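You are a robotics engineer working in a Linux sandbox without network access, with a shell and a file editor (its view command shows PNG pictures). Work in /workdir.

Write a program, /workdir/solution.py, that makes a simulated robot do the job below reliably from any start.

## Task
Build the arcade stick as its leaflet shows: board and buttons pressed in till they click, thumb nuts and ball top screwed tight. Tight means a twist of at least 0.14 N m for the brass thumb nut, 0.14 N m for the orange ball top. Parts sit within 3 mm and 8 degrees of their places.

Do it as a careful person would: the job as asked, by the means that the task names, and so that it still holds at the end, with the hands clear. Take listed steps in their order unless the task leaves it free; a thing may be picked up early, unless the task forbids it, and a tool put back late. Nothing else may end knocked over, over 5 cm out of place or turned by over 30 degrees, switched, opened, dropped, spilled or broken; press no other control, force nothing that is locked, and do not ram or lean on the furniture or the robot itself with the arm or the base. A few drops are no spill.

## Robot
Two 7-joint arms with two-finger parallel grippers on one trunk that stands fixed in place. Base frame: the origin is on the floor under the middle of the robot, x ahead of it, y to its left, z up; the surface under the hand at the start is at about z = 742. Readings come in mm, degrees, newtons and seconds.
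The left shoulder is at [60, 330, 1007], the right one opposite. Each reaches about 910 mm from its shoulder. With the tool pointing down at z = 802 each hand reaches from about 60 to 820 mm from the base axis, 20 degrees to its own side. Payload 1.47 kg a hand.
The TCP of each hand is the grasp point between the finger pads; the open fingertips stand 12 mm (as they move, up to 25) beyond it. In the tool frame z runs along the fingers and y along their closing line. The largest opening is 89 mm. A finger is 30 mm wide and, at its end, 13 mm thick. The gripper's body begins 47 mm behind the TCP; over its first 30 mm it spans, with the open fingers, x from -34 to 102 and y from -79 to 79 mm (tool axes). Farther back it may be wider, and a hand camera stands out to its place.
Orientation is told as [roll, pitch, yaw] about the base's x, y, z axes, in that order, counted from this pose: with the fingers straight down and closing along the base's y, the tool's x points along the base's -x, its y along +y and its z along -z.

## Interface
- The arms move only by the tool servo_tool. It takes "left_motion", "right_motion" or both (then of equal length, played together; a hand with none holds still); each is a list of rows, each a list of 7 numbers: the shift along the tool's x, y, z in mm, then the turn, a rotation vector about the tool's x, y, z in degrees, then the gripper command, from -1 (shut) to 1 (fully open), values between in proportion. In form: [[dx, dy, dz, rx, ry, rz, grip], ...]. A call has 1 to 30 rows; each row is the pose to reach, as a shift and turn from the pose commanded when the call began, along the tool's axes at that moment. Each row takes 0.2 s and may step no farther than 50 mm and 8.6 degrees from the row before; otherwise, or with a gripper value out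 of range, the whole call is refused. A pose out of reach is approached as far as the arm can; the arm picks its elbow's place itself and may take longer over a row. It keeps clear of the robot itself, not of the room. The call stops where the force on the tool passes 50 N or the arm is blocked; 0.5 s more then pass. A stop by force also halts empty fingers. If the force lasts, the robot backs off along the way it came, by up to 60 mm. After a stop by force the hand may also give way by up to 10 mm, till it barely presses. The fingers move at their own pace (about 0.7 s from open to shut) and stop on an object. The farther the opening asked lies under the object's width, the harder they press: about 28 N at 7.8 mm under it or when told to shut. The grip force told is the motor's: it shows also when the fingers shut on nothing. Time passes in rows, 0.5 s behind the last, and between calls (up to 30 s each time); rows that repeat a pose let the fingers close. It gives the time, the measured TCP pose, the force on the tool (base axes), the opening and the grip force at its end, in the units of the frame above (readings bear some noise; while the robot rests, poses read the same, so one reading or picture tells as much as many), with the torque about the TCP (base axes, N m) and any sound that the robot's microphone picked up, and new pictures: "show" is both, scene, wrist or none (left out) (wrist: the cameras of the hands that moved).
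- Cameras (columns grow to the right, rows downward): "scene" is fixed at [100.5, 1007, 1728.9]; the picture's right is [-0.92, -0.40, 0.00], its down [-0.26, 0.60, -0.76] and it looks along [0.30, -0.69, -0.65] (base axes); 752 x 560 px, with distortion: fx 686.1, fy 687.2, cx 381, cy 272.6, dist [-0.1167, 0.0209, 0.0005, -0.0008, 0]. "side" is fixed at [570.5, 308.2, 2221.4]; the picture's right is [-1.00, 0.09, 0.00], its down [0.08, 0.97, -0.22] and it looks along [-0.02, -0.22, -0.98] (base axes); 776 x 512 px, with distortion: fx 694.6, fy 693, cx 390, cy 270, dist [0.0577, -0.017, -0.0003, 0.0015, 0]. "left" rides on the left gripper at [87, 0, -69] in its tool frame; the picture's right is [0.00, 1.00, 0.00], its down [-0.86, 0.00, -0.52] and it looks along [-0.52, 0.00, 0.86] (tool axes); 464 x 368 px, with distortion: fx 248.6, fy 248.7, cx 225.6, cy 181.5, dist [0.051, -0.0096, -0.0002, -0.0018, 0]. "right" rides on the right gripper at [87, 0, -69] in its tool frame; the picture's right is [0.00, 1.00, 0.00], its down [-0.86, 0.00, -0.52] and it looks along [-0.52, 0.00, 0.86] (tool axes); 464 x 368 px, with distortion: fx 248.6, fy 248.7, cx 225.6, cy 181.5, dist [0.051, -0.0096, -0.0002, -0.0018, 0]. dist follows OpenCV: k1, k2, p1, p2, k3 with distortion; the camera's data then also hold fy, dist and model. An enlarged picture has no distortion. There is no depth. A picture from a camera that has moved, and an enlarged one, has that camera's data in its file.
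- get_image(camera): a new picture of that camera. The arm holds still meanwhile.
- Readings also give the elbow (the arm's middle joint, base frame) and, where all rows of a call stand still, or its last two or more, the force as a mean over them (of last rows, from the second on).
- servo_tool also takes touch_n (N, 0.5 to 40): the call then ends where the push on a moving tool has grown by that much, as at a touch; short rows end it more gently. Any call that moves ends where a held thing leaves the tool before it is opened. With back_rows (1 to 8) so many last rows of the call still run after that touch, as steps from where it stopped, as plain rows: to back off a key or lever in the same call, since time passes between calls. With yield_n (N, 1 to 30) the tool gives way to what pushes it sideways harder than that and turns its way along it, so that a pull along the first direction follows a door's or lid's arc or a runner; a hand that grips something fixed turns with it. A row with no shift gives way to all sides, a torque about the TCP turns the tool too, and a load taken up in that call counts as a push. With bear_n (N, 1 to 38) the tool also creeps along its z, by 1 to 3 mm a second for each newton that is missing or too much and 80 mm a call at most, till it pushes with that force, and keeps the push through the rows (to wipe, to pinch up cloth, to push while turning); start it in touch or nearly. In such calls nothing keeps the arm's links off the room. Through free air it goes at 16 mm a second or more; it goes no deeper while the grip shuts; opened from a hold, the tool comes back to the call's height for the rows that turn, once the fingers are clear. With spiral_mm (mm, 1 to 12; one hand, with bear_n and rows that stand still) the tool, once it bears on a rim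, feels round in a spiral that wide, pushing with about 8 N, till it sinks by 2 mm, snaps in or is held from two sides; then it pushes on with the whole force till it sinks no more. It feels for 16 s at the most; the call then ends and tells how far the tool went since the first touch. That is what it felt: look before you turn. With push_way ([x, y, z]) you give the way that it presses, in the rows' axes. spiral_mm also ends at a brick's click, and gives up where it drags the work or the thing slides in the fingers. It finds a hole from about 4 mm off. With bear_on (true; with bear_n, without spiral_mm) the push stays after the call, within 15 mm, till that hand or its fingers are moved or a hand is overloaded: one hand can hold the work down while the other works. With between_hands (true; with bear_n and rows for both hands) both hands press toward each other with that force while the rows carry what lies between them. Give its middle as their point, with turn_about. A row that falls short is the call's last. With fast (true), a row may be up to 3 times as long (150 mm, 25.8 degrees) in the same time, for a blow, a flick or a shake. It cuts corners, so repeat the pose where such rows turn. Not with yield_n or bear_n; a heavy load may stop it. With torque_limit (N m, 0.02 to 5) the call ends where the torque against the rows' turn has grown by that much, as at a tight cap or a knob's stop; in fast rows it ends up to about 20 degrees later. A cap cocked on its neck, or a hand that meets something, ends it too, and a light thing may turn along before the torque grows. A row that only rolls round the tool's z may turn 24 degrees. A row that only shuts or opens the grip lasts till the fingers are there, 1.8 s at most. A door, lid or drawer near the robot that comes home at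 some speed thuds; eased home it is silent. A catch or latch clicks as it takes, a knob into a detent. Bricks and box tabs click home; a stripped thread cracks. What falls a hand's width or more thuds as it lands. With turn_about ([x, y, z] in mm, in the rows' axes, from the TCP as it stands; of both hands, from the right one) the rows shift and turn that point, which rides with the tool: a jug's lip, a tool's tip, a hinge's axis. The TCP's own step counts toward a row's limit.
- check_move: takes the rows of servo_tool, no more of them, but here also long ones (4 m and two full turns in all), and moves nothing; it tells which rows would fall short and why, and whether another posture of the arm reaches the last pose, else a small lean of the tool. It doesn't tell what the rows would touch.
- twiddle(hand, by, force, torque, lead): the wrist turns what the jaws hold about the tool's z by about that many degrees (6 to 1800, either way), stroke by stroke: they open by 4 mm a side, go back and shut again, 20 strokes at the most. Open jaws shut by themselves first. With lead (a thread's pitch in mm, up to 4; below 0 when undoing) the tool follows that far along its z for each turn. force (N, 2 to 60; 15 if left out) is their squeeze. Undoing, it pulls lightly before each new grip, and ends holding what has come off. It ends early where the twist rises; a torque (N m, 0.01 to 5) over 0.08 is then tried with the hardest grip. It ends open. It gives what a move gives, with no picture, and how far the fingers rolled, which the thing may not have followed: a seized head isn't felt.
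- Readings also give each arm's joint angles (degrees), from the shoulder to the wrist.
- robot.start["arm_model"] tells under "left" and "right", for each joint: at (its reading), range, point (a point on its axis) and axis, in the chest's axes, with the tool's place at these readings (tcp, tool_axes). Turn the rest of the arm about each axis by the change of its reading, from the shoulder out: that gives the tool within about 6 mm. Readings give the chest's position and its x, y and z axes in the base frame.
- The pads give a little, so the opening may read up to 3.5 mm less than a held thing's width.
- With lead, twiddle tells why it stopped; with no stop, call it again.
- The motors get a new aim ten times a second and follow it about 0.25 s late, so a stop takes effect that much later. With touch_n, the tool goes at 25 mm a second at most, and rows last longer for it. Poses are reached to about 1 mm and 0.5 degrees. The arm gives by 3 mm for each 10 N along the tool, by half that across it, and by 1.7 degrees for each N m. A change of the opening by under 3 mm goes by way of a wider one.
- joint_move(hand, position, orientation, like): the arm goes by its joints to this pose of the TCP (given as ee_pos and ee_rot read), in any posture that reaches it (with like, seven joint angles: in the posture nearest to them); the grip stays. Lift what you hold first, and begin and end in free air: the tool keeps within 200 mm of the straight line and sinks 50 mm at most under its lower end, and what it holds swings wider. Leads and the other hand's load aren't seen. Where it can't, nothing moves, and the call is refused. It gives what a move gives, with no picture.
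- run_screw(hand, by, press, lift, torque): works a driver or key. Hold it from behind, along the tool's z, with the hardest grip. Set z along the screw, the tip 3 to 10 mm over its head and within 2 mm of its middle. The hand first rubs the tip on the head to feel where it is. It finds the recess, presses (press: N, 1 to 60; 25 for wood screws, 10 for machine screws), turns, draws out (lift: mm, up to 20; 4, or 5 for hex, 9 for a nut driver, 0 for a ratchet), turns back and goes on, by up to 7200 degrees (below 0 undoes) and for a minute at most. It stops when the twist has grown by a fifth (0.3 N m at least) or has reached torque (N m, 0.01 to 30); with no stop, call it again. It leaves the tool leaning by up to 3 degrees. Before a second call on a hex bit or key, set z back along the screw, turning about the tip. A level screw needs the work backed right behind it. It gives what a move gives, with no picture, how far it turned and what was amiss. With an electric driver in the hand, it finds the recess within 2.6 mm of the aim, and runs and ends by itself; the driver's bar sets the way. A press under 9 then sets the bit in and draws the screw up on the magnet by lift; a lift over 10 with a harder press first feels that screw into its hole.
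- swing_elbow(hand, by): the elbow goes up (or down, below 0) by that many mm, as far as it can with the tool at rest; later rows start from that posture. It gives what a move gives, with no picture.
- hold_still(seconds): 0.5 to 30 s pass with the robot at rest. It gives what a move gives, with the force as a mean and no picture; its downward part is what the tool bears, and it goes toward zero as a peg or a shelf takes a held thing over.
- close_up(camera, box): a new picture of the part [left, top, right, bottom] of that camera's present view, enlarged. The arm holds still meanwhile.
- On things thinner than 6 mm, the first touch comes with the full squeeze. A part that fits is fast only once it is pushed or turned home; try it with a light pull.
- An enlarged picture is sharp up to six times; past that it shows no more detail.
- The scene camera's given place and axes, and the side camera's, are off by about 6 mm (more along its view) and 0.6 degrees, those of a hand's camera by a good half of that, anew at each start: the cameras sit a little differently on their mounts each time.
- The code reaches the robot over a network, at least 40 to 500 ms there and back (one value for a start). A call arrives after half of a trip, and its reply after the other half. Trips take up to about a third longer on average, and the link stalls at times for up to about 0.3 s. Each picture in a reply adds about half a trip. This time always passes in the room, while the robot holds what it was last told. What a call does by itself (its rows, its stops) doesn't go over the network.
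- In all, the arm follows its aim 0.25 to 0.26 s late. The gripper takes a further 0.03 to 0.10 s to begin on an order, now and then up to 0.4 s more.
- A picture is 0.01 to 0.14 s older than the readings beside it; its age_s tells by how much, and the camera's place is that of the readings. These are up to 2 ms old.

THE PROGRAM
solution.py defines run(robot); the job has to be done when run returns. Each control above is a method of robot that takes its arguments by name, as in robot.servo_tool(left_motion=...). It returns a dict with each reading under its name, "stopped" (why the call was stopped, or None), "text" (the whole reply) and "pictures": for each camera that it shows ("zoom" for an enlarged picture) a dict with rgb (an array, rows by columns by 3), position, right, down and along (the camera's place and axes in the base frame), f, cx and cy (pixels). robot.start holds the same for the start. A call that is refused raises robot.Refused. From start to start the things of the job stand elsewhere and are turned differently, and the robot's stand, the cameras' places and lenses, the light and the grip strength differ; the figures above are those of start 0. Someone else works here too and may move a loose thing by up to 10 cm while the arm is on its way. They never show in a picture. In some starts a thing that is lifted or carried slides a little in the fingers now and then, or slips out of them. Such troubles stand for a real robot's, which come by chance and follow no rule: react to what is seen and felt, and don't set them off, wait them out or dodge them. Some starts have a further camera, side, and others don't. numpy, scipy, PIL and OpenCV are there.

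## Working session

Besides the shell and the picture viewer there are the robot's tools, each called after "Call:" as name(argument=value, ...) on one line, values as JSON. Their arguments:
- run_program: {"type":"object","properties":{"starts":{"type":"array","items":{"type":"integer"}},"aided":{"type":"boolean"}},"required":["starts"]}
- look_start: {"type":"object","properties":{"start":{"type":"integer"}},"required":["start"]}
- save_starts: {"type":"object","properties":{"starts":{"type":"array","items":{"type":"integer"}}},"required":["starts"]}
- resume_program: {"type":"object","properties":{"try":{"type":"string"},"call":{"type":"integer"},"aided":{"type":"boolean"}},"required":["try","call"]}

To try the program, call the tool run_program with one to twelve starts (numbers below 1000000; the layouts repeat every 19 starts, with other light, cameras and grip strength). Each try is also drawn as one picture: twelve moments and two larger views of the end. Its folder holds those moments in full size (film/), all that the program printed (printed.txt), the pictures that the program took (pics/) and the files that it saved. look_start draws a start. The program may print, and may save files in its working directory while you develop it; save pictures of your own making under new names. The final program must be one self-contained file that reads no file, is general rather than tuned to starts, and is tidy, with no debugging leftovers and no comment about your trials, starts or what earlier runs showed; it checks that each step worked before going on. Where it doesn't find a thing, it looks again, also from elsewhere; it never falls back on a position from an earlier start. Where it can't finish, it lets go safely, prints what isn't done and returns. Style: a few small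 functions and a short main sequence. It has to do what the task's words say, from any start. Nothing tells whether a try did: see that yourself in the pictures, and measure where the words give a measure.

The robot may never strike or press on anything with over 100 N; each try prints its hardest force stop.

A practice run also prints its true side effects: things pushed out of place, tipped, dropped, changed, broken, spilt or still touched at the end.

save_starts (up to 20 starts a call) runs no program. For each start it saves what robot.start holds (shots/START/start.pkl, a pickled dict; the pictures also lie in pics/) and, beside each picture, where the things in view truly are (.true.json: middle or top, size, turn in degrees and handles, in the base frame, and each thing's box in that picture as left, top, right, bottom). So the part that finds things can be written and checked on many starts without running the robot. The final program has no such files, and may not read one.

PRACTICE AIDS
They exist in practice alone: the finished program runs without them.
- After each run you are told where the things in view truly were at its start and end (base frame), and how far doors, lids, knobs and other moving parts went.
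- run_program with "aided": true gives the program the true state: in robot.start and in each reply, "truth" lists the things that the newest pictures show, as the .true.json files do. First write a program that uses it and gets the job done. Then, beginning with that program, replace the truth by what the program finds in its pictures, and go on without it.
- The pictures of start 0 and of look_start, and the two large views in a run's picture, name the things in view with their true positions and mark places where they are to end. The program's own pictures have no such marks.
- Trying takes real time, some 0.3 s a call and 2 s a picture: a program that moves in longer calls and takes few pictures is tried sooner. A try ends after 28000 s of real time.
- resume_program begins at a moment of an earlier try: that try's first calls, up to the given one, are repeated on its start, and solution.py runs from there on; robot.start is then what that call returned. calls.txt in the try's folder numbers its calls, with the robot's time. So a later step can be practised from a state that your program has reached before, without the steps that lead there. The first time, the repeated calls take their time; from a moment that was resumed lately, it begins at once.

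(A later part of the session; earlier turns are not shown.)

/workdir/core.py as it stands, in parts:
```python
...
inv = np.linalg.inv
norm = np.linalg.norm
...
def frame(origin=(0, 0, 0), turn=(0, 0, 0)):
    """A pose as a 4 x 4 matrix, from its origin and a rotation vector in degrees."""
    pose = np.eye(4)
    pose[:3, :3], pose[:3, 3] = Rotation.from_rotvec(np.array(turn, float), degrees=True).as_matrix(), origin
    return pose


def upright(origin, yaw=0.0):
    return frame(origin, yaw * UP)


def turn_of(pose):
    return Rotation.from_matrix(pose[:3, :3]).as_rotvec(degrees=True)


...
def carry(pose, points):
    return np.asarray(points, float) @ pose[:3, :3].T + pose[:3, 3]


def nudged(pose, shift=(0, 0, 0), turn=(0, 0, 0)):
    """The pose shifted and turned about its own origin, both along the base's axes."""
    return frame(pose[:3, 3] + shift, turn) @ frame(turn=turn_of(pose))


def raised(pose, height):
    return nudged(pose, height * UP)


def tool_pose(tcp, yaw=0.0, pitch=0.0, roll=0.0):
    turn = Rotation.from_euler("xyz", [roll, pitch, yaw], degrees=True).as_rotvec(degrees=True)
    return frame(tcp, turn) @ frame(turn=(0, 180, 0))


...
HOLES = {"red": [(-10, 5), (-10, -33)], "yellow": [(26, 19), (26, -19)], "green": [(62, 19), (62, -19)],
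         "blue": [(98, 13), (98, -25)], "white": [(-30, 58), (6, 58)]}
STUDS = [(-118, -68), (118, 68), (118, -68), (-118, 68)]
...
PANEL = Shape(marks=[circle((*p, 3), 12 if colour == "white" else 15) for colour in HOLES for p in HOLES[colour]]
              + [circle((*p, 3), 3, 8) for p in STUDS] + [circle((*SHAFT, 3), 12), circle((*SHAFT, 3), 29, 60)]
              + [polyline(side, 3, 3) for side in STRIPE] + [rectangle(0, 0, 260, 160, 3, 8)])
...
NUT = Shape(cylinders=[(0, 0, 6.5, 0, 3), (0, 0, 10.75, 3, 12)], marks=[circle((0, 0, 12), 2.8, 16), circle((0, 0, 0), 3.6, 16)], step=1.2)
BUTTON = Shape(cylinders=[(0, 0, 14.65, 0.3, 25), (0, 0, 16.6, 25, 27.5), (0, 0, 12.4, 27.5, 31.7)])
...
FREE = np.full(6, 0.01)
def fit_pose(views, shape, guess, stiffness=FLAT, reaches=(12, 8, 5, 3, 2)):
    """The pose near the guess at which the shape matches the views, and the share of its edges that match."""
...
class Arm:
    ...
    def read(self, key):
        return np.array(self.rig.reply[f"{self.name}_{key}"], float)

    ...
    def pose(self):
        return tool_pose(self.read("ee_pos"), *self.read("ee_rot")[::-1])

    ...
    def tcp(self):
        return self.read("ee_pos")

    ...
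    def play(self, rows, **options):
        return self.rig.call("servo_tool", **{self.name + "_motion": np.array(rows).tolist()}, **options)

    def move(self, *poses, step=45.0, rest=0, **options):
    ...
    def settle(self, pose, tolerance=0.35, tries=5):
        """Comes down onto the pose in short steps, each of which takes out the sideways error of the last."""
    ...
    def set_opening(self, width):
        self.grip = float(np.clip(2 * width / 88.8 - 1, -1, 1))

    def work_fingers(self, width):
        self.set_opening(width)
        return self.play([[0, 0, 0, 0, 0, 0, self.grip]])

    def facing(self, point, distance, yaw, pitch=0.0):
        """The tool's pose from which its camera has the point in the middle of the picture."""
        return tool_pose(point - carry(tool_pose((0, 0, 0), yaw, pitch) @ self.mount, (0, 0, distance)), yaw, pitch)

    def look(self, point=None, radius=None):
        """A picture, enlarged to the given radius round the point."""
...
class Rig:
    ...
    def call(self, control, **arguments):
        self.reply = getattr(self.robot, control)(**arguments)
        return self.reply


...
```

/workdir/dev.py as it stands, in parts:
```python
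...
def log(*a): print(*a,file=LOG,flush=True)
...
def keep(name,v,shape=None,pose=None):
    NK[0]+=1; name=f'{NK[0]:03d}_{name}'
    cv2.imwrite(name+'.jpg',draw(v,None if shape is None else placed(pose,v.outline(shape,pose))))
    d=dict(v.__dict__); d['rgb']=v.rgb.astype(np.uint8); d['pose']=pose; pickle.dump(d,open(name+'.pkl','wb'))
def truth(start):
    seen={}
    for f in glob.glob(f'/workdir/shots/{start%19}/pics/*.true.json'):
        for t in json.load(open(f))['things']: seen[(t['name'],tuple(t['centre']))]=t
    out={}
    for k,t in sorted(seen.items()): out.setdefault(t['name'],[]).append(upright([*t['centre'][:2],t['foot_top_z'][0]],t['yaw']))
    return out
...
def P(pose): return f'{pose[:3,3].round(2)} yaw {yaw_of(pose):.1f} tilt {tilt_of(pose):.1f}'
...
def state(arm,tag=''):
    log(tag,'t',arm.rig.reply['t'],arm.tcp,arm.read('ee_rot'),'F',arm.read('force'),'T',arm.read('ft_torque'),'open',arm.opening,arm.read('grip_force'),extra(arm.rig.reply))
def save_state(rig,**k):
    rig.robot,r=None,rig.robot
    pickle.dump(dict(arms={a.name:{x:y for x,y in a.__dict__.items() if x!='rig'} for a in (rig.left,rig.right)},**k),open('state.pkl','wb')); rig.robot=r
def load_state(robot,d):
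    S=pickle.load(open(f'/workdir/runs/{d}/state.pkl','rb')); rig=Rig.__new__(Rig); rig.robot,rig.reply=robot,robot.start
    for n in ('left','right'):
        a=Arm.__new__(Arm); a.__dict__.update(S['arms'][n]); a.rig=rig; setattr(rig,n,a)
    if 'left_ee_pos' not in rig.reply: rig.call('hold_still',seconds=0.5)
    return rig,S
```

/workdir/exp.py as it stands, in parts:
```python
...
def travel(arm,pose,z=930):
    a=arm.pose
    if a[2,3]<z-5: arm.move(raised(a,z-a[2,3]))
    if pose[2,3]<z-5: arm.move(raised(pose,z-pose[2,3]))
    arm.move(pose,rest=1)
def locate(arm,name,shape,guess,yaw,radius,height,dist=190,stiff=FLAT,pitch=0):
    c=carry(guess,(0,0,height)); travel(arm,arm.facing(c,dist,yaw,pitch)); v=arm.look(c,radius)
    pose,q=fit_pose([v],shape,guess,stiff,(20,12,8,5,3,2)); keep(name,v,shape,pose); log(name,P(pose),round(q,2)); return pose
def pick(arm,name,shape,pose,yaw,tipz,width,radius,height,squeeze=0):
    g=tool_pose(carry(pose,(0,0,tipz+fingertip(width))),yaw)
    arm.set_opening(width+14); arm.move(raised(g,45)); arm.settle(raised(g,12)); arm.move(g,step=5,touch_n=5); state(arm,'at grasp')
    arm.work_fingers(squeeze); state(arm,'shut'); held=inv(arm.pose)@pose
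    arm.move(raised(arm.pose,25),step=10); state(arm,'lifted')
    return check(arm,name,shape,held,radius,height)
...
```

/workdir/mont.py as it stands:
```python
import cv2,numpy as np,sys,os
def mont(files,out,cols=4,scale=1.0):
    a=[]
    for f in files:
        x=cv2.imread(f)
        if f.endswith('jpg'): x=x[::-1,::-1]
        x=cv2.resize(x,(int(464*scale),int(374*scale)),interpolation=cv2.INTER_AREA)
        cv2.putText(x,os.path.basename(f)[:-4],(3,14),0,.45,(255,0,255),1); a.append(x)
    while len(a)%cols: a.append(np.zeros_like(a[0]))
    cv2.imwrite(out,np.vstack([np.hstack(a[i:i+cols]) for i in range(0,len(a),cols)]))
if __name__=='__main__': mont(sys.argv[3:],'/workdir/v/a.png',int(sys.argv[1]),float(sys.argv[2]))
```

View /workdir/v/a.png

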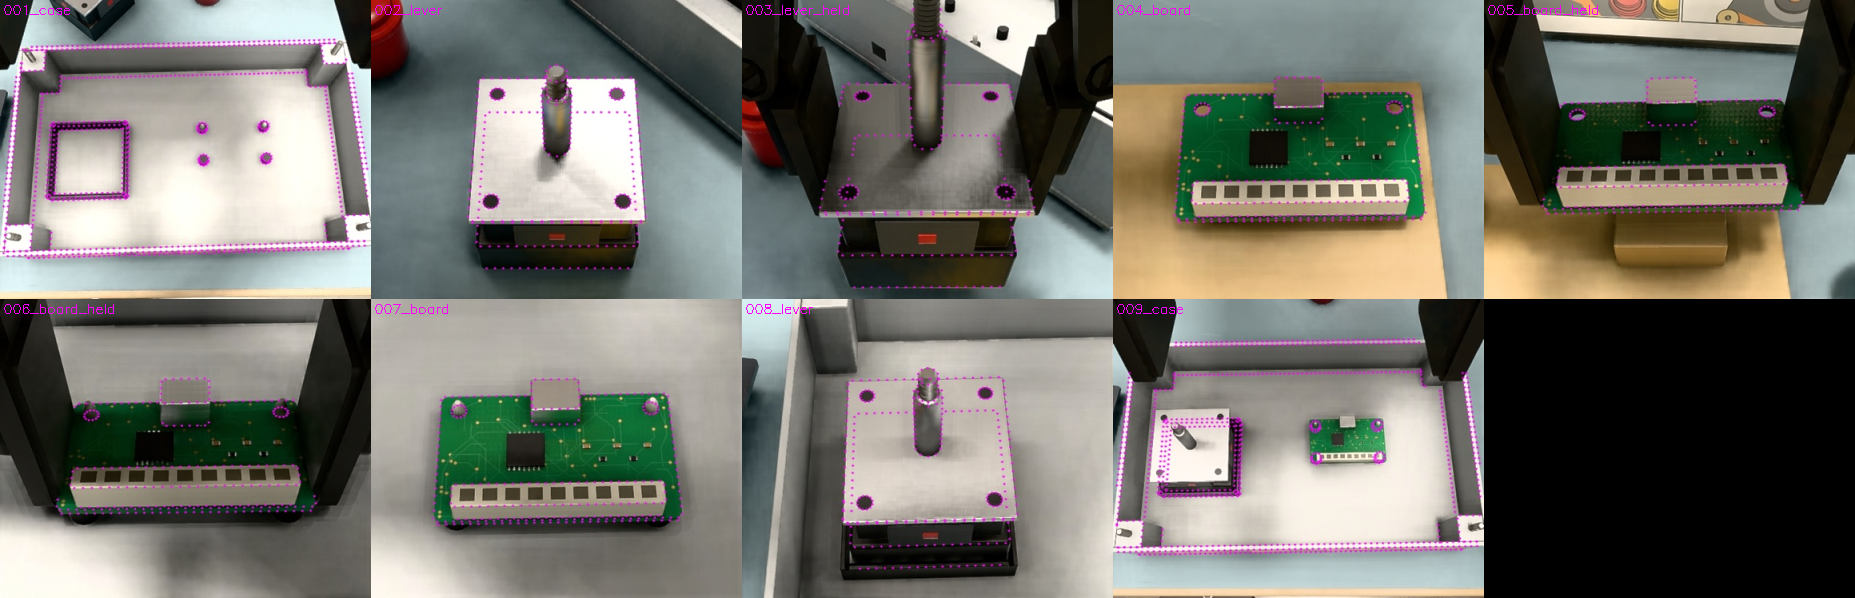

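View /workdir/start0/pics/000_scene.png

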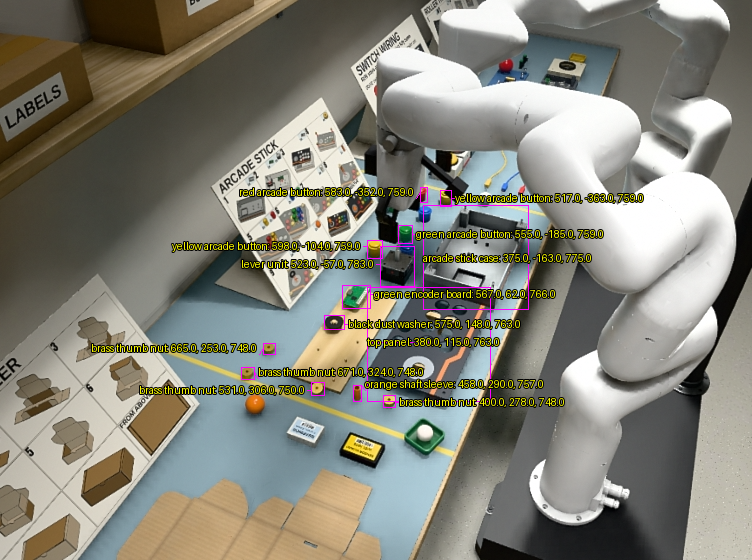

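```bash
cd /workdir && tail -3 runs/010_start17/calls.txt | cut -c1-200 && cat >> exp.py <<'EOF'
def both(rig,poses,step=45.0,rest=0,**opt):
    """poses: function share -> (left,right) ; or tuple"""
    arms=(rig.left,rig.right)
    n=max(len(a.rows([p],step)) for a,p in zip(arms,poses))
    rows=[]
    for a,p in zip(arms,poses):
        s,t=p[:3,3]-a.tcp,turn_of(p@inv(a.pose)); r=[]
        for k in np.arange(1,n+1)/n:
            q=inv(a.pose)@nudged(a.pose,k*s,k*t); r.append([*q[:3,3],*turn_of(q),a.grip])
        rows.append(np.array(r+r[-1:]*rest).tolist())
    return rig.call('servo_tool',left_motion=rows[0],right_motion=rows[1],**opt)
def shift_both(rig,now,goal,step=20,rest=0,**opt):
    s,t=goal[:3,3]-now[:3,3],turn_of(goal@inv(now)); n=int(max(norm(s)/step,norm(t)/3))+1; rows=[]
    for a in (rig.left,rig.right):
        r=[]
        for k in np.arange(1,n+1)/n:
            q=inv(a.pose)@nudged(now,k*s,k*t)@inv(now)@a.pose; r.append([*q[:3,3],*turn_of(q),a.grip])
        rows.append(np.array(r+r[-1:]*rest).tolist())
    return rig.call('servo_tool',left_motion=rows[0],right_motion=rows[1],**opt)
def st2(rig,tag):
    for a in (rig.left,rig.right): state(a,tag+' '+a.name[0])
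EOF
cat > solution.py <<'EOF'
exec(open('/workdir/exp.py').read())
def run(robot):
    rig,S=load_state(robot,'010_start17'); L,R=rig.left,rig.right; case,panel=S['case'],S['panel']
    L.grip=R.grip=1.0
    def hand(a,panel,gap,roll=5):
        s=a.side
        t=tool_pose((0,0,0),90,0,-s*roll)
        t[:3,3]=np.array([-s*(130+gap),0,0])-carry(t,(0,s*44.4,9.5))
        return panel@t
    both(rig,[raised(hand(a,panel,3),120) for a in (L,R)]); st2(rig,'hover')
    both(rig,[raised(hand(a,panel,3),35) for a in (L,R)],rest=1); st2(rig,'hover')
    both(rig,[hand(a,panel,3) for a in (L,R)],step=6,touch_n=5); st2(rig,'down')
    for a in (L,R): keep('down',a.look(),PANEL,panel); log(P(hand(a,panel,3)))
    both(rig,[hand(a,panel,-1) for a in (L,R)],step=2,rest=2); st2(rig,'in')
    for k in range(6):
        f=(L.read('force')[1]-R.read('force')[1])/2
        if f>12: break
        both(rig,[a.pose@frame((0,-a.side*0.8,0)) for a in (L,R)],rest=2); st2(rig,'in')
    up=raised(panel,30); shift_both(rig,panel,up,step=8,rest=2); st2(rig,'lift')
    def see(guess,tag):
        vs=[a.look() for a in (L,R)]; p,q=fit_pose(vs,PANEL,guess,FREE,(12,8,5,3,2))
        for v in vs: keep(tag,v,PANEL,p)
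        log(tag,P(p),q,'moved',P(inv(guess)@p)); return p
    p=see(up,'lifted')
    up=nudged(p,(0,0,848-p[2,3])); shift_both(rig,p,up); st2(rig,'up')
    goal=raised(case,106); shift_both(rig,up,goal,step=30,rest=2); st2(rig,'over')
    p=see(goal,'over')
    goal=raised(case,70); shift_both(rig,p,goal,step=10,rest=2); st2(rig,'near')
    p=see(goal,'near')
    for a in (L,R):
        for v in (-68,68):
            keep('stud',a.look(carry(p,(-a.side*118,v,0)),20),PANEL,p)
    save_state(rig,case=case,panel=p)
EOF
```

```text
93 131.0 s servo_tool
94 132.5 s servo_tool
95 132.7 s close_up
```

Call:
resume_program(try="010_start17", call=95)

```text
start 17: the program ran to its end; ended at 159 s after 26 calls; force stops 0; side effects: arc panel is still touched; picture: runs/011_start17/film.png
truly, at the start (base frame, mm): arcade stick case middle [364.0, -220.0, 775.0], turned -89.0 degrees; lever unit middle [514.0, -134.0, 783.0], turned 139.0 degrees; top panel middle [354.0, 68.0, 763.0], turned -97.0 degrees; orange shaft sleeve middle [671.0, 191.0, 757.0], turned -68.0 degrees; black dust washer middle [575.0, 98.0, 763.0], turned 90.0 degrees; green encoder board middle [567.0, 12.0, 766.0], turned -90.0 degrees; brass thumb nut middle [635.0, 260.0, 748.0], turned -143.0 degrees; brass thumb nut middle [497.0, -3.0, 756.0], turned -23.0 degrees; brass thumb nut middle [555.0, 271.0, 748.0], turned 135.0 degrees; brass thumb nut middle [406.0, 286.0, 748.0], turned 169.0 degrees; red arcade button middle [555.0, -301.0, 759.0], turned 75.0 degrees; red arcade button middle [527.0, -242.0, 759.0], turned -143.0 degrees; yellow arcade button middle [539.0, -61.0, 759.0], turned 93.0 degrees; yellow arcade button middle [435.0, -454.0, 759.0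], turned -140.0 degrees; green arcade button middle [636.0, -384.0, 759.0], turned 115.0 degrees; green arcade button middle [530.0, -387.0, 759.0], turned -57.0 degrees
truly, at the end (base frame, mm): arcade stick case middle [364.0, -220.0, 775.0], turned -89.0 degrees; lever unit middle [358.0, -140.0, 790.0], turned -179.0 degrees; top panel middle [363.0, -221.0, 814.0], turned -89.0 degrees; orange shaft sleeve middle [671.0, 191.0, 757.0], turned -68.0 degrees; black dust washer middle [575.0, 98.0, 763.0], turned 90.0 degrees; green encoder board middle [372.0, -260.0, 759.0], turned -89.0 degrees; brass thumb nut middle [635.0, 260.0, 748.0], turned -143.0 degrees; brass thumb nut middle [497.0, -3.0, 756.0], turned -23.0 degrees; brass thumb nut middle [555.0, 271.0, 748.0], turned 135.0 degrees; brass thumb nut middle [406.0, 286.0, 748.0], turned 169.0 degrees; red arcade button middle [555.0, -301.0, 759.0], turned 75.0 degrees; red arcade button middle [527.0, -242.0, 759.0], turned -143.0 degrees; yellow arcade button middle [539.0, -61.0, 759.0], turned 93.0 degrees; yellow arcade button middle [435.0, -454.0, 759.0], turned -140.0 degrees; green arcade button middle [636.0, -384.0, 759.0], turned 115.0 degrees; green arcade button middle [530.0, -387.0, 759.0], turned -57.0 degrees
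```

```bash
cd /workdir && cat runs/011_start17/log.txt && python3 mont.py 4 1 runs/011_start17/*.jpg
```

```text
hover l t 133.2 [364.8 158.4 895.5] [-4.8  0.5 -7.2] F [0.1 0.  0.6] T [-0.02  0.03 -0.01] open 88.9 0.0 
hover r t 133.2 [342.4 -20.2 895.6] [ 4.8  0.3 -7.2] F [-0.5  0.1 -1.2] T [ 0.02 -0.01  0.  ] open 88.7 0.0 
hover l t 134.6 [365.3 156.2 810.7] [-5.2 -0.5 -7.2] F [ 0.1 -0.4 -0.9] T [0.04 0.   0.03] open 88.9 0.1 
hover r t 134.6 [341.8 -20.3 811.1] [ 5.2 -0.1 -6.7] F [-0.7  1.1  0.6] T [-0.02  0.01 -0.01] open 88.7 0.0 
down l t 136.8 [364.2 157.5 775.2] [-4.7  0.  -7.1] F [-0.2  0.1  0. ] T [ 0.02 -0.03 -0.02] open 88.9 0.2 
down r t 136.8 [342.8 -20.4 775. ] [ 5.2 -0.1 -7.2] F [ 0.2 -0.1  0.3] T [-0.02 -0.01  0.  ] open 88.7 0.1 
[364.91 157.26 775.33] yaw 172.8 tilt 175.0
[342.61 -20.54 775.33] yaw 172.8 tilt 175.0
in l t 139.1 [365.5 153.3 775. ] [-5.3  0.1 -7.1] F [0.1 2.3 0.1] T [0.06 0.   0.  ] open 88.9 0.3 
in r t 139.1 [343.3 -18.3 775.5] [ 4.8  0.  -7.3] F [ 0.7 -3.3 -0.7] T [-0.01 -0.01  0.07] open 88.7 0.3 
in l t 140.4 [365.4 153.2 774.9] [-5.2  0.1 -7.1] F [-0.4  3.3  1.3] T [ 0.09  0.02 -0.06] open 88.9 0.4 
in r t 140.4 [343.1 -18.2 775.2] [ 4.8  0.  -7.4] F [ 0.4 -4.4 -0.3] T [-0.01  0.03  0.04] open 88.7 0.5 
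in l t 141.7 [366.  152.9 774.8] [-5.1  0.1 -7.1] F [0.2 5.3 1.6] T [ 0.12  0.   -0.04] open 88.9 0.2 
in r t 141.7 [343.5 -18.4 775.1] [ 4.7  0.1 -7.4] F [ 0.  -5.5  0.5] T [-0.08  0.02  0.02] open 88.7 0.3 
in l t 143.0 [366.  152.8 774.8] [-5.   0.1 -7.1] F [0.9 6.1 1.4] T [ 0.16  0.   -0.07] open 88.9 0.3 
in r t 143.0 [343.5 -18.4 774.6] [ 4.6  0.1 -7.5] F [-0.5 -5.8  1.1] T [-0.02  0.    0.03] open 88.7 0.4 
in l t 144.3 [365.9 152.9 774.6] [-5.   0.1 -7. ] F [0.3 7.1 1.9] T [ 0.19 -0.01 -0.03] open 88.9 0.5 
in r t 144.3 [343.8 -18.2 774.2] [ 4.4  0.1 -7.5] F [-0.7 -7.5  1.6] T [-0.13  0.03  0.02] open 88.7 0.1 
in l t 145.6 [365.9 152.6 774.5] [-4.8  0.1 -7. ] F [1.4 9.4 1.9] T [ 0.21  0.   -0.05] open 89.3 0.2 
in r t 145.6 [343.8 -18.4 774.1] [ 4.2  0.1 -7.5] F [-1.4 -9.4  2.7] T [-0.27  0.02  0.06] open 89.0 0.1 
in l t 146.9 [365.5 152.7 774.7] [-4.8  0.1 -7. ] F [ 0.3 11.4  0. ] T [ 0.14 -0.02 -0.1 ] open 89.3 0.5 
in r t 146.9 [344.  -18.3 773.8] [ 4.   0.2 -7.5] F [ -1.5 -12.2   3.6] T [-0.3   0.07  0.13] open 89.0 0.5 
lift l t 148.8 [365.7 151.9 804.3] [-4.9  0.2 -7.1] F [ 0.7 11.5  0.3] T [ 0.08  0.03 -0.08] open 89.3 0.2 
lift r t 148.8 [343.  -18.6 802.6] [ 4.3  0.1 -7.5] F [ -0.7 -10.6  -0.6] T [-0.1   0.01  0.04] open 89.0 0.2 
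lifted [353.56  66.71 790.85] yaw -97.4 tilt 0.3 0.8496503496503497 moved [ 1.67  0.01 -1.15] yaw -0.2 tilt 0.3
up l t 150.8 [365.2 152.7 861.1] [-4.9  0.2 -7. ] F [ 2.4 11.1 -0.8] T [ 0.13  0.05 -0.04] open 89.3 0.0 
up r t 150.8 [343.5 -18.1 859.9] [ 4.3  0.  -7.4] F [ -1.1 -10.9  -0.9] T [-0.11 -0.06  0.09] open 89.0 0.2 
over l t 153.9 [ 362.4 -132.4  861.2] [-4.8  0.3  1.5] F [ 0.8 10.9  0.2] T [ 0.1   0.02 -0.03] open 89.3 0.2 
over r t 153.9 [ 367.1 -304.4  859.8] [ 4.1 -0.1  1.2] F [ -0.6 -10.7  -1.1] T [-0.1  -0.07  0.13] open 89.0 0.1 
over [ 364.   -218.43  848.04] yaw -88.4 tilt 0.3 0.856140350877193 moved [-2.04  0.54  0.04] yaw 0.5 tilt 0.3
near l t 156.6 [ 362.2 -134.4  824.7] [-5.2  0.4  1.2] F [ 0.2 11.5 -0.3] T [ 0.13 -0.02  0.01] open 89.3 0.2 
near r t 156.6 [ 366.7 -306.8  824.9] [4.1 0.3 0.6] F [  0.9 -12.   -0.6] T [-0.11  0.    0.12] open 89.0 0.8 
near [ 363.54 -220.48  812.18] yaw -88.6 tilt 0.2 0.8066202090592335 moved [-0.    0.05  0.18] yaw 0.3 tilt 0.2
```

View /workdir/v/a.png

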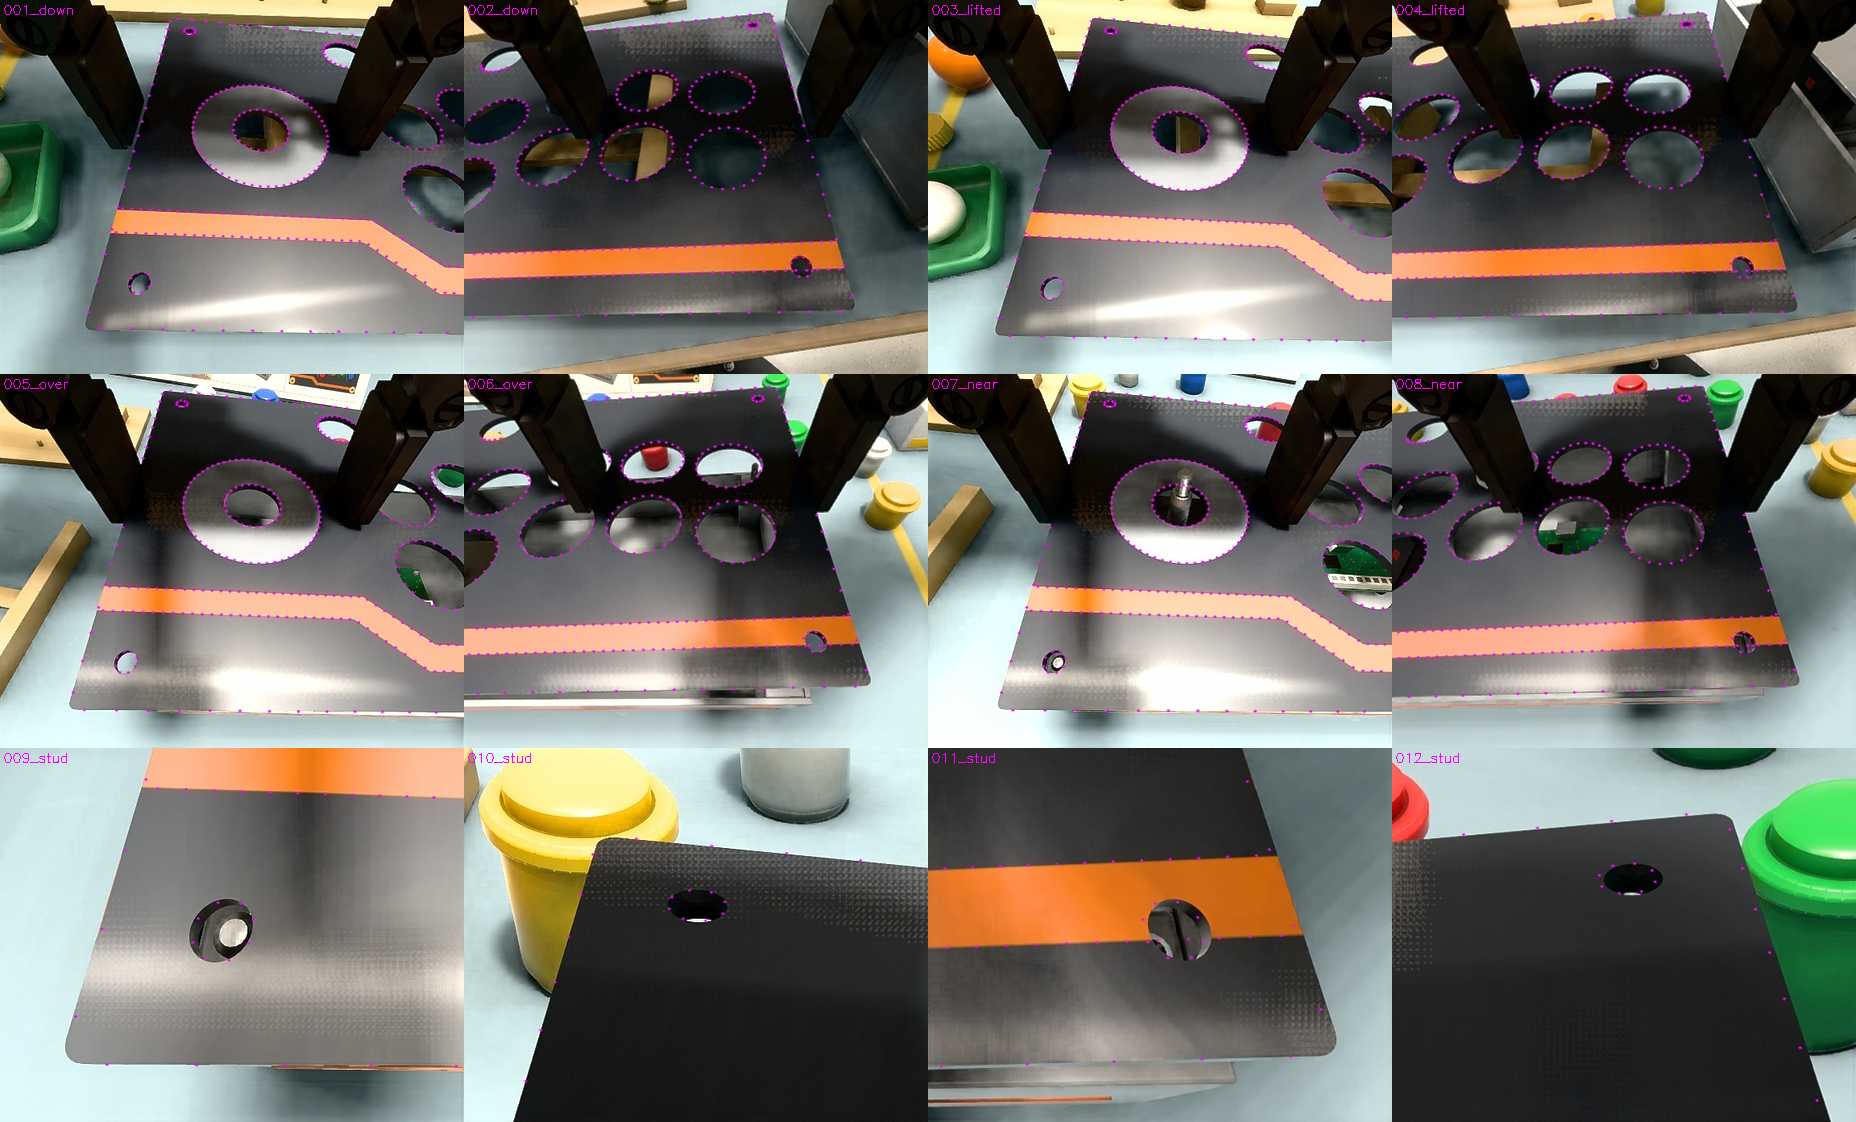

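```bash
cd /workdir && tail -2 runs/011_start17/calls.txt | cut -c1-200 && cat > solution.py <<'EOF'
exec(open('/workdir/exp.py').read())
def run(robot):
    rig,S=load_state(robot,'011_start17'); L,R=rig.left,rig.right; case,p=S['case'],S['panel']; T=truth(17)
    def see(guess,tag):
        vs=[a.look() for a in (L,R)]; p,q=fit_pose(vs,PANEL,guess,FREE,(12,8,5,3,2))
        for v in vs: keep(tag,v,PANEL,p)
        log(tag,P(p),q,'in case',P(inv(case)@p)); return p
    before=(L.tcp+R.tcp)/2
    shift_both(rig,p,raised(case,53),step=3,touch_n=6); st2(rig,'down')
    p=see(raised(p,((L.tcp+R.tcp)/2-before)[2]),'down')
    both(rig,[a.pose@frame((0,a.side*7,0)) for a in (L,R)],step=3,rest=2); st2(rig,'out')
    both(rig,[raised(a.pose,70) for a in (L,R)],rest=2)
    p=see(raised(case,50),'placed')
    L.move(raised(L.pose,100),tool_pose([380,420,1050]))
    n=T['brass thumb nut']; log([P(x) for x in n])
    n=[x for x in n if abs(x[1,3])<10][0]
    n=locate(R,'nut',NUT,n,0,18,6,160)
    held=pick(R,'nut',NUT,n,0,3.5,21.5,18,6)
    goal=case@upright((*STUDS[2],66),90)@inv(held)
    goal=tool_pose(goal[:3,3],0); goal[:3,3]+=carry(case,(*STUDS[2],66))-(goal@held)[:3,3]
    travel(R,raised(goal,40)); R.settle(raised(goal,3)); state(R,'above'); log('goal',P(goal))
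    keep('above',R.look(carry(case,(*STUDS[2],66)),20),NUT,R.pose@held)
    R.move(raised(goal,-14),step=2,touch_n=3); state(R,'touch'); log('nut at',P(inv(case)@R.pose@held))
    keep('touch',R.look(carry(case,(*STUDS[2],62)),20),NUT,R.pose@held)
    save_state(rig,case=case,panel=p,held=held)
    for k in range(4):
        r=rig.call('twiddle',hand='right',by=720,force=15,lead=0.8,torque=0.17); state(R,'twiddle'); log('nut at',P(inv(case)@R.pose@held))
        keep('tw',R.look(carry(case,(*STUDS[2],60)),20),NUT,R.pose@held)
EOF
```

```text
120 158.1 s close_up
121 158.4 s close_up
```

Call:
resume_program(try="011_start17", call=121)

```text
start 17: the program ran to its end; ended at 377 s after 39 calls; force stops 0; side effects: none; picture: runs/012_start17/film.png
truly, at the start (base frame, mm): arcade stick case middle [364.0, -220.0, 775.0], turned -89.0 degrees; lever unit middle [514.0, -134.0, 783.0], turned 139.0 degrees; top panel middle [354.0, 68.0, 763.0], turned -97.0 degrees; orange shaft sleeve middle [671.0, 191.0, 757.0], turned -68.0 degrees; black dust washer middle [575.0, 98.0, 763.0], turned 90.0 degrees; green encoder board middle [567.0, 12.0, 766.0], turned -90.0 degrees; brass thumb nut middle [635.0, 260.0, 748.0], turned -143.0 degrees; brass thumb nut middle [497.0, -3.0, 756.0], turned -23.0 degrees; brass thumb nut middle [555.0, 271.0, 748.0], turned 135.0 degrees; brass thumb nut middle [406.0, 286.0, 748.0], turned 169.0 degrees; red arcade button middle [555.0, -301.0, 759.0], turned 75.0 degrees; red arcade button middle [527.0, -242.0, 759.0], turned -143.0 degrees; yellow arcade button middle [539.0, -61.0, 759.0], turned 93.0 degrees; yellow arcade button middle [435.0, -454.0, 759.0], turned -140.0 degrees; green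 arcade button middle [636.0, -384.0, 759.0], turned 115.0 degrees; green arcade button middle [530.0, -387.0, 759.0], turned -57.0 degrees
truly, at the end (base frame, mm): arcade stick case middle [363.0, -220.0, 775.0], turned -89.0 degrees; lever unit middle [358.0, -141.0, 790.0], turned -179.0 degrees; top panel middle [362.0, -221.0, 794.0], turned -89.0 degrees; orange shaft sleeve middle [671.0, 191.0, 757.0], turned -68.0 degrees; black dust washer middle [575.0, 98.0, 763.0], turned 90.0 degrees; green encoder board middle [372.0, -260.0, 759.0], turned -89.0 degrees; brass thumb nut middle [635.0, 260.0, 748.0], turned -143.0 degrees; brass thumb nut middle [297.0, -339.0, 801.0], turned -50.0 degrees; brass thumb nut middle [555.0, 271.0, 748.0], turned 135.0 degrees; brass thumb nut middle [406.0, 286.0, 748.0], turned 169.0 degrees; red arcade button middle [555.0, -301.0, 759.0], turned 75.0 degrees; red arcade button middle [527.0, -242.0, 759.0], turned -143.0 degrees; yellow arcade button middle [539.0, -61.0, 759.0], turned 93.0 degrees; yellow arcade button middle [435.0, -454.0, 759.0], turned -140.0 degrees; green arcade button middle [636.0, -384.0, 759.0], turned 115.0 degrees; green arcade button middle [530.0, -387.0, 759.0], turned -57.0 degrees
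```

```bash
cd /workdir && cat runs/012_start17/log.txt && python3 mont.py 4 1 runs/012_start17/*.jpg
```

```text
down l t 159.9 [ 363.4 -134.9  808.1] [-4.9  0.6  0.8] F [ 0.5 13.  -0.9] T [ 0.1  -0.01  0.01] open 89.0 0.0 
down r t 159.9 [ 366.  -306.9  806.5] [4.2 0.2 0.5] F [ -0.7 -12.8  -0.7] T [-0.05  0.03  0.13] open 89.3 0.5 
down [ 364.22 -220.91  795.02] yaw -89.0 tilt 0.4 0.8192982456140351 in case [ 0.44  0.72 53.02] yaw -0.2 tilt 0.4
out l t 162.4 [ 361.1 -133.5  810.5] [-5.7  0.5  0.6] F [ 1.  -0.8  1.1] T [-0.01  0.    0.02] open 88.7 0.0 
out r t 162.4 [ 365.1 -308.5  806.5] [4.6 0.1 0.6] F [ 0.4 -0.7 -0.4] T [-0.02  0.01  0.05] open 88.8 0.0 
placed [ 362.7  -220.74  792.18] yaw -89.0 tilt 0.1 0.8651685393258427 in case [ 0.24 -0.8  50.18] yaw -0.1 tilt 0.1
['[406. 286. 742.] yaw 169.0 tilt 0.0', '[497.  -3. 750.] yaw -23.0 tilt 0.0', '[555. 271. 742.] yaw 135.0 tilt 0.0', '[635. 260. 742.] yaw -143.0 tilt 0.0']
nut [497.22  -3.22 750.  ] yaw -23.0 tilt 0.0 0.5
at grasp t 178.6 [498.7  -2.8 778.8] [ 0.  -0.1 -0.3] F [0.1 0.5 1.5] T [-0.02 -0.02  0.05] open 34.9 0.1 
shut t 179.9 [497.7  -2.9 778.3] [ 0.   0.  -0.2] F [ 0.  -0.3  0.5] T [0.01 0.01 0.01] open 21.8 21.1 
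lifted t 181.2 [498.   -3.7 803.4] [ 0.   0.  -0.2] F [-0.3  0.1  0.4] T [-0.02  0.    0.01] open 21.8 20.6 
nut held [ 0.48 -0.33 28.3 ] [ 0.69 -0.39 28.38] [0.85 0.11 0.  ] 0.59
above t 192.5 [ 298.7 -339.5  839.7] [-0.2  0.   0.1] F [-0.1  0.7 -0.1] T [0.03 0.03 0.  ] open 21.1 20.5 
goal [ 298.53 -339.42  836.38] yaw 180.0 tilt 180.0
touch t 194.4 [ 299.1 -339.6  834.6] [-0.1  0.1  0. ] F [-0.9 -0.7  0. ] T [ 0.03  0.02 -0.02] open 21.1 21.0 stopped in row 4 (right hand): the force on the tool changed by as much as was asked; the commanded pose now lies on the row's line, as far along as the tool got
nut at [118.24 -67.48  64.23] yaw 66.1 tilt 1.0
twiddle t 233.9 [ 296.3 -338.9  833.3] [  0.2   0.  179.7] F [-0.1  0.2  0.1] T [ 0.   -0.02 -0.02] open 32.7 0.0 fingers rolled: 720.0 | strokes: 5
nut at [116.79 -68.84  62.92] yaw -114.2 tilt 0.7
twiddle t 273.5 [ 296.8 -339.3  831.8] [ 0.1  0.7 -0.4] F [ 0.3 -0.1  0.4] T [ 0.01 -0.04 -0.01] open 32.7 0.2 fingers rolled: 720.0 | strokes: 5
nut at [117.78 -70.08  61.43] yaw 65.7 tilt 1.1
twiddle t 320.9 [ 297.2 -339.4  829.3] [ 0.4  0.4 -0.6] F [ 0.2 -1.   1.1] T [-0.04  0.01  0.02] open 32.7 0.2 fingers rolled: 720.0 | strokes: 5
nut at [117.74 -69.53  58.93] yaw 65.5 tilt 0.7
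twiddle t 377.0 [ 296.5 -339.   828.9] [  0.5  -0.8 140. ] F [ 0.  -0.1 -0.3] T [ 0.   -0.03  0.03] open 32.7 0.1 fingers rolled: 475.0 | strokes: 7 | stopped: the twist at the wrist rose to the torque asked for
nut at [117.25 -69.02  58.52] yaw -153.9 tilt 0.8
```

View /workdir/v/a.png

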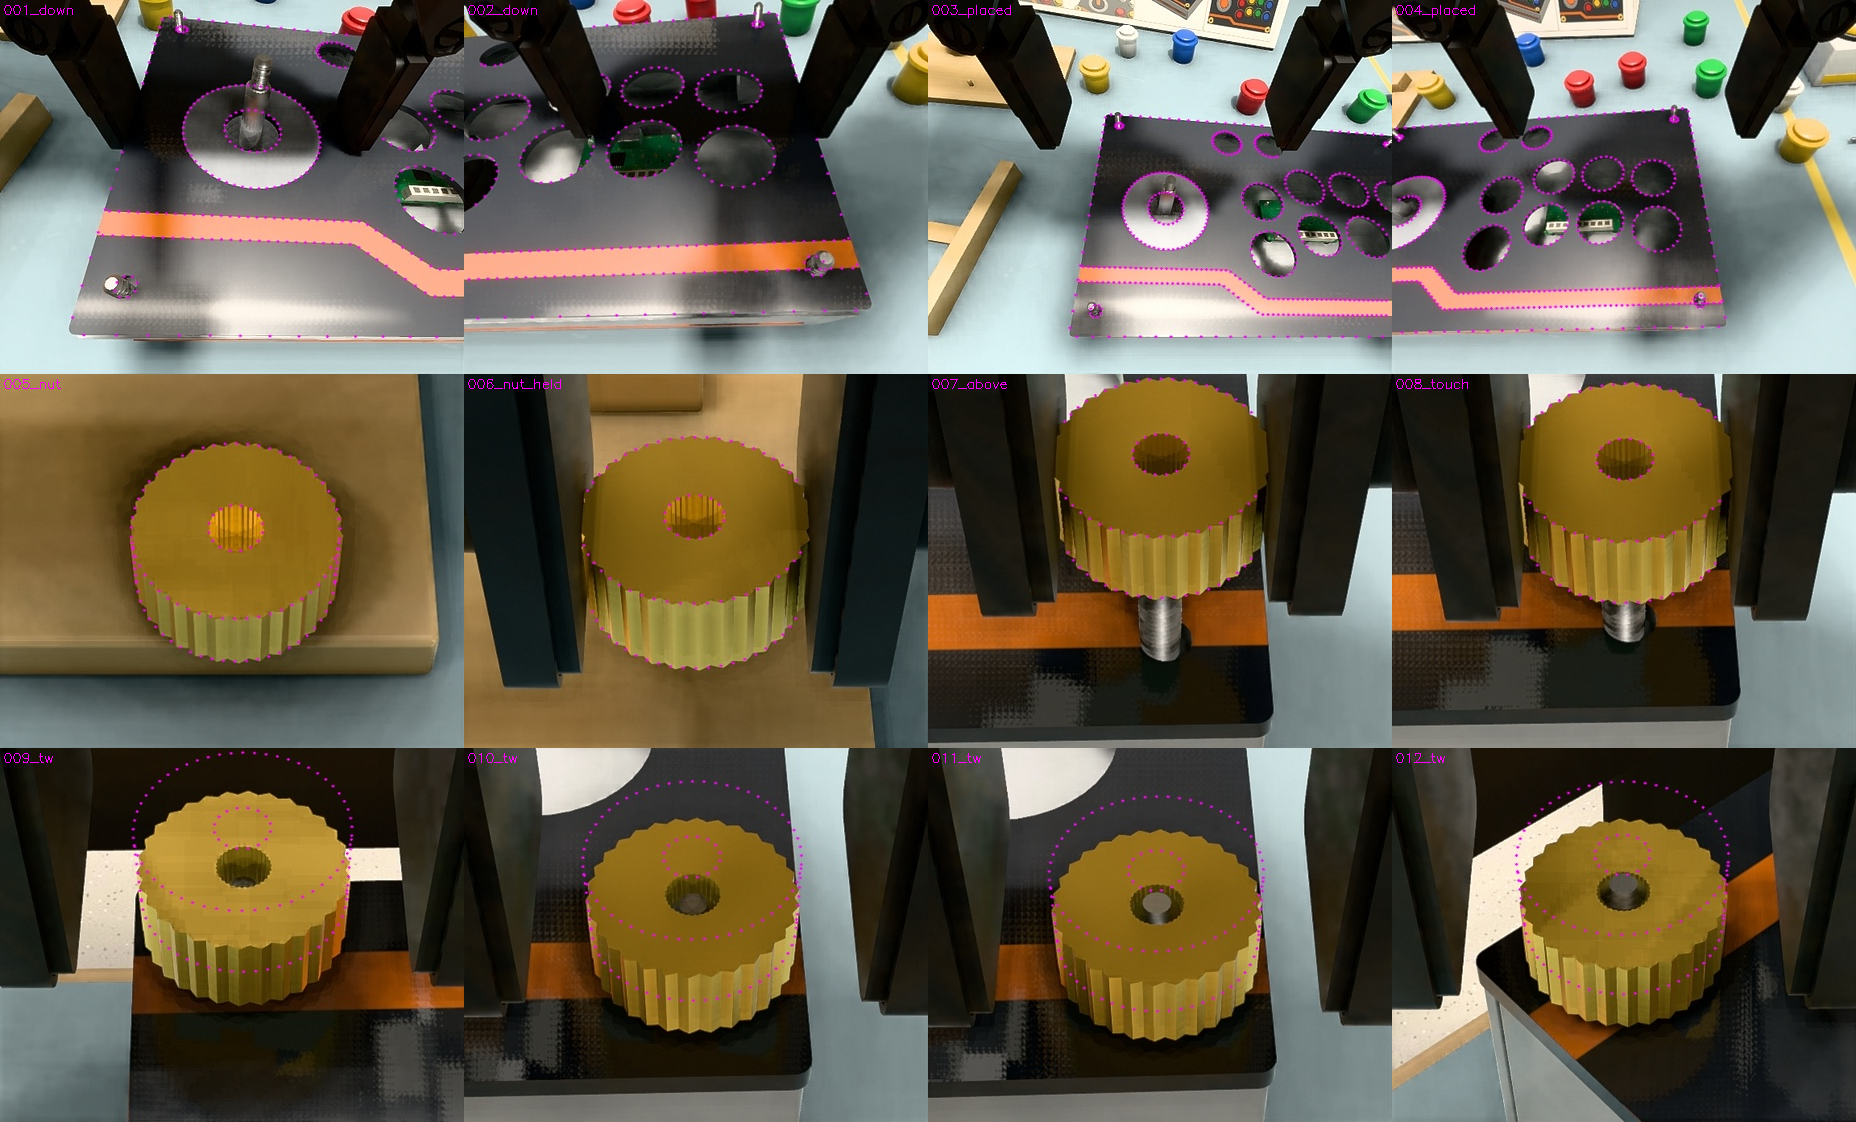

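```bash
cd /workdir && tail -2 runs/012_start17/calls.txt | cut -c1-200
cat > solution.py <<'EOF'
exec(open('/workdir/exp.py').read())
def run(robot):
    rig,S=load_state(robot,'012_start17'); L,R=rig.left,rig.right; case,p=S['case'],S['panel']; T=truth(17)
    log(R.read('joint angles'))
    R.work_fingers(0); state(R,'shut')
    for k in range(8):
        R.play([[0,0,0,0,0,1.5,-1]]*4); state(R,f'turn {k}')
    R.work_fingers(34); R.move(raised(R.pose,90))
    log(R.read('joint angles'))
    R.move(tool_pose(R.tcp,-140),tool_pose(R.tcp,-70),tool_pose(R.tcp,0)); log(R.read('joint angles'))
    v=R.look(); p,q=fit_pose([v],PANEL,p); log(P(p),q)
    for b,hole in zip(T['red arcade button'],HOLES['red']):
        b=locate(R,'button',BUTTON,b,0,30,16,170)
        held=pick(R,'button',BUTTON,b,0,19,33,26,18)
        goal=tool_pose((0,0,0),0); goal[:3,3]+=carry(p,(*hole,3))-(goal@held)[:3,3]
        travel(R,raised(goal,40)); R.settle(raised(goal,3)); state(R,'above'); log('goal',P(goal))
        keep('above',R.look(carry(p,(*hole,15)),35),BUTTON,R.pose@held)
        R.move(raised(goal,-17),step=3,touch_n=5); state(R,'touch'); log('button at',P(inv(p)@R.pose@held))
        R.work_fingers(42); R.move(raised(R.pose,30),rest=2)
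        v=R.look(carry(p,(*hole,5)),35); b,q=fit_pose([v],BUTTON,p@upright((*hole,-15)),np.r_[1,1,.01,10,10,10],(30,20,12,8,5,3,2)); keep('rel',v,BUTTON,b); log('rests at',P(inv(p)@b),q)
        R.work_fingers(0); z=carry(b,(0,0,32+24.4))[2]
        R.move(tool_pose([*b[:2,3],z+3],0),rest=1)
        for k in range(8):
            R.play([[0,0,2.5,0,0,0,-1]]*3); state(R,f'press {k} tip {R.tcp[2]-24.4-p[2,3]:.1f}')
            if R.read('force')[2]>30: break
        R.set_opening(45); R.move(raised(R.pose,40),rest=2)
        v=R.look(carry(p,(*hole,5)),35); b,q=fit_pose([v],BUTTON,p@upright((*hole,-22)),np.r_[1,1,.01,10,10,10],(30,20,12,8,5,3,2)); keep('rel',v,BUTTON,b); log('rests at',P(inv(p)@b),q)
    travel(R,R.facing(np.array([600,-250,742]),330,0,0)); keep('wide',R.look())
    travel(R,R.facing(np.array([500,280,742]),330,0,0)); keep('wide',R.look())
    save_state(rig,case=case,panel=p)
EOF
```

```text
159 377.0 s twiddle
160 377.3 s close_up
```

Call:
resume_program(try="012_start17", call=160)

```text
start 17: the program ran to its end; ended at 323 s after 95 calls; force stops 2, the hardest at 68 N; side effects: rig red lead a was pushed out of place; rig green lead a was pushed out of place; arc case is still touched; picture: runs/013_start17/film.png
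truly, at the start (base frame, mm): arcade stick case middle [364.0, -220.0, 775.0], turned -89.0 degrees; lever unit middle [514.0, -134.0, 783.0], turned 139.0 degrees; top panel middle [354.0, 68.0, 763.0], turned -97.0 degrees; orange shaft sleeve middle [671.0, 191.0, 757.0], turned -68.0 degrees; black dust washer middle [575.0, 98.0, 763.0], turned 90.0 degrees; green encoder board middle [567.0, 12.0, 766.0], turned -90.0 degrees; brass thumb nut middle [635.0, 260.0, 748.0], turned -143.0 degrees; brass thumb nut middle [497.0, -3.0, 756.0], turned -23.0 degrees; brass thumb nut middle [555.0, 271.0, 748.0], turned 135.0 degrees; brass thumb nut middle [406.0, 286.0, 748.0], turned 169.0 degrees; red arcade button middle [555.0, -301.0, 759.0], turned 75.0 degrees; red arcade button middle [527.0, -242.0, 759.0], turned -143.0 degrees; yellow arcade button middle [539.0, -61.0, 759.0], turned 93.0 degrees; yellow arcade button middle [435.0, -454.0, 759.0], turned -140.0 degrees; green arcade button middle [636.0, -384.0, 759.0], turned 115.0 degrees; green arcade button middle [530.0, -387.0, 759.0], turned -57.0 degrees
truly, at the end (base frame, mm): arcade stick case middle [232.0, -488.0, 765.0], turned -101.0 degrees; lever unit middle [237.0, -409.0, 784.0], turned 166.0 degrees; top panel middle [223.0, -489.0, 781.0], turned -101.0 degrees; orange shaft sleeve middle [671.0, 191.0, 757.0], turned -68.0 degrees; black dust washer middle [575.0, 98.0, 763.0], turned 90.0 degrees; green encoder board middle [238.0, -529.0, 750.0], turned -101.0 degrees; brass thumb nut middle [635.0, 260.0, 748.0], turned -143.0 degrees; brass thumb nut middle [497.0, -4.0, 756.0], turned -20.0 degrees; brass thumb nut middle [555.0, 271.0, 748.0], turned 135.0 degrees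; brass thumb nut middle [406.0, 286.0, 748.0], turned 169.0 degrees; red arcade button middle [336.0, -212.0, 759.0], turned 78.0 degrees; red arcade button middle [374.0, -211.0, 759.0], turned -142.0 degrees; yellow arcade button middle [539.0, -61.0, 759.0], turned 93.0 degrees; yellow arcade button middle [435.0, -454.0, 759.0], turned -140.0 degrees; green arcade button middle [636.0, -384.0, 759.0], turned 115.0 degrees; green arcade button middle [530.0, -387.0, 759.0], turned -57.0 degrees
```

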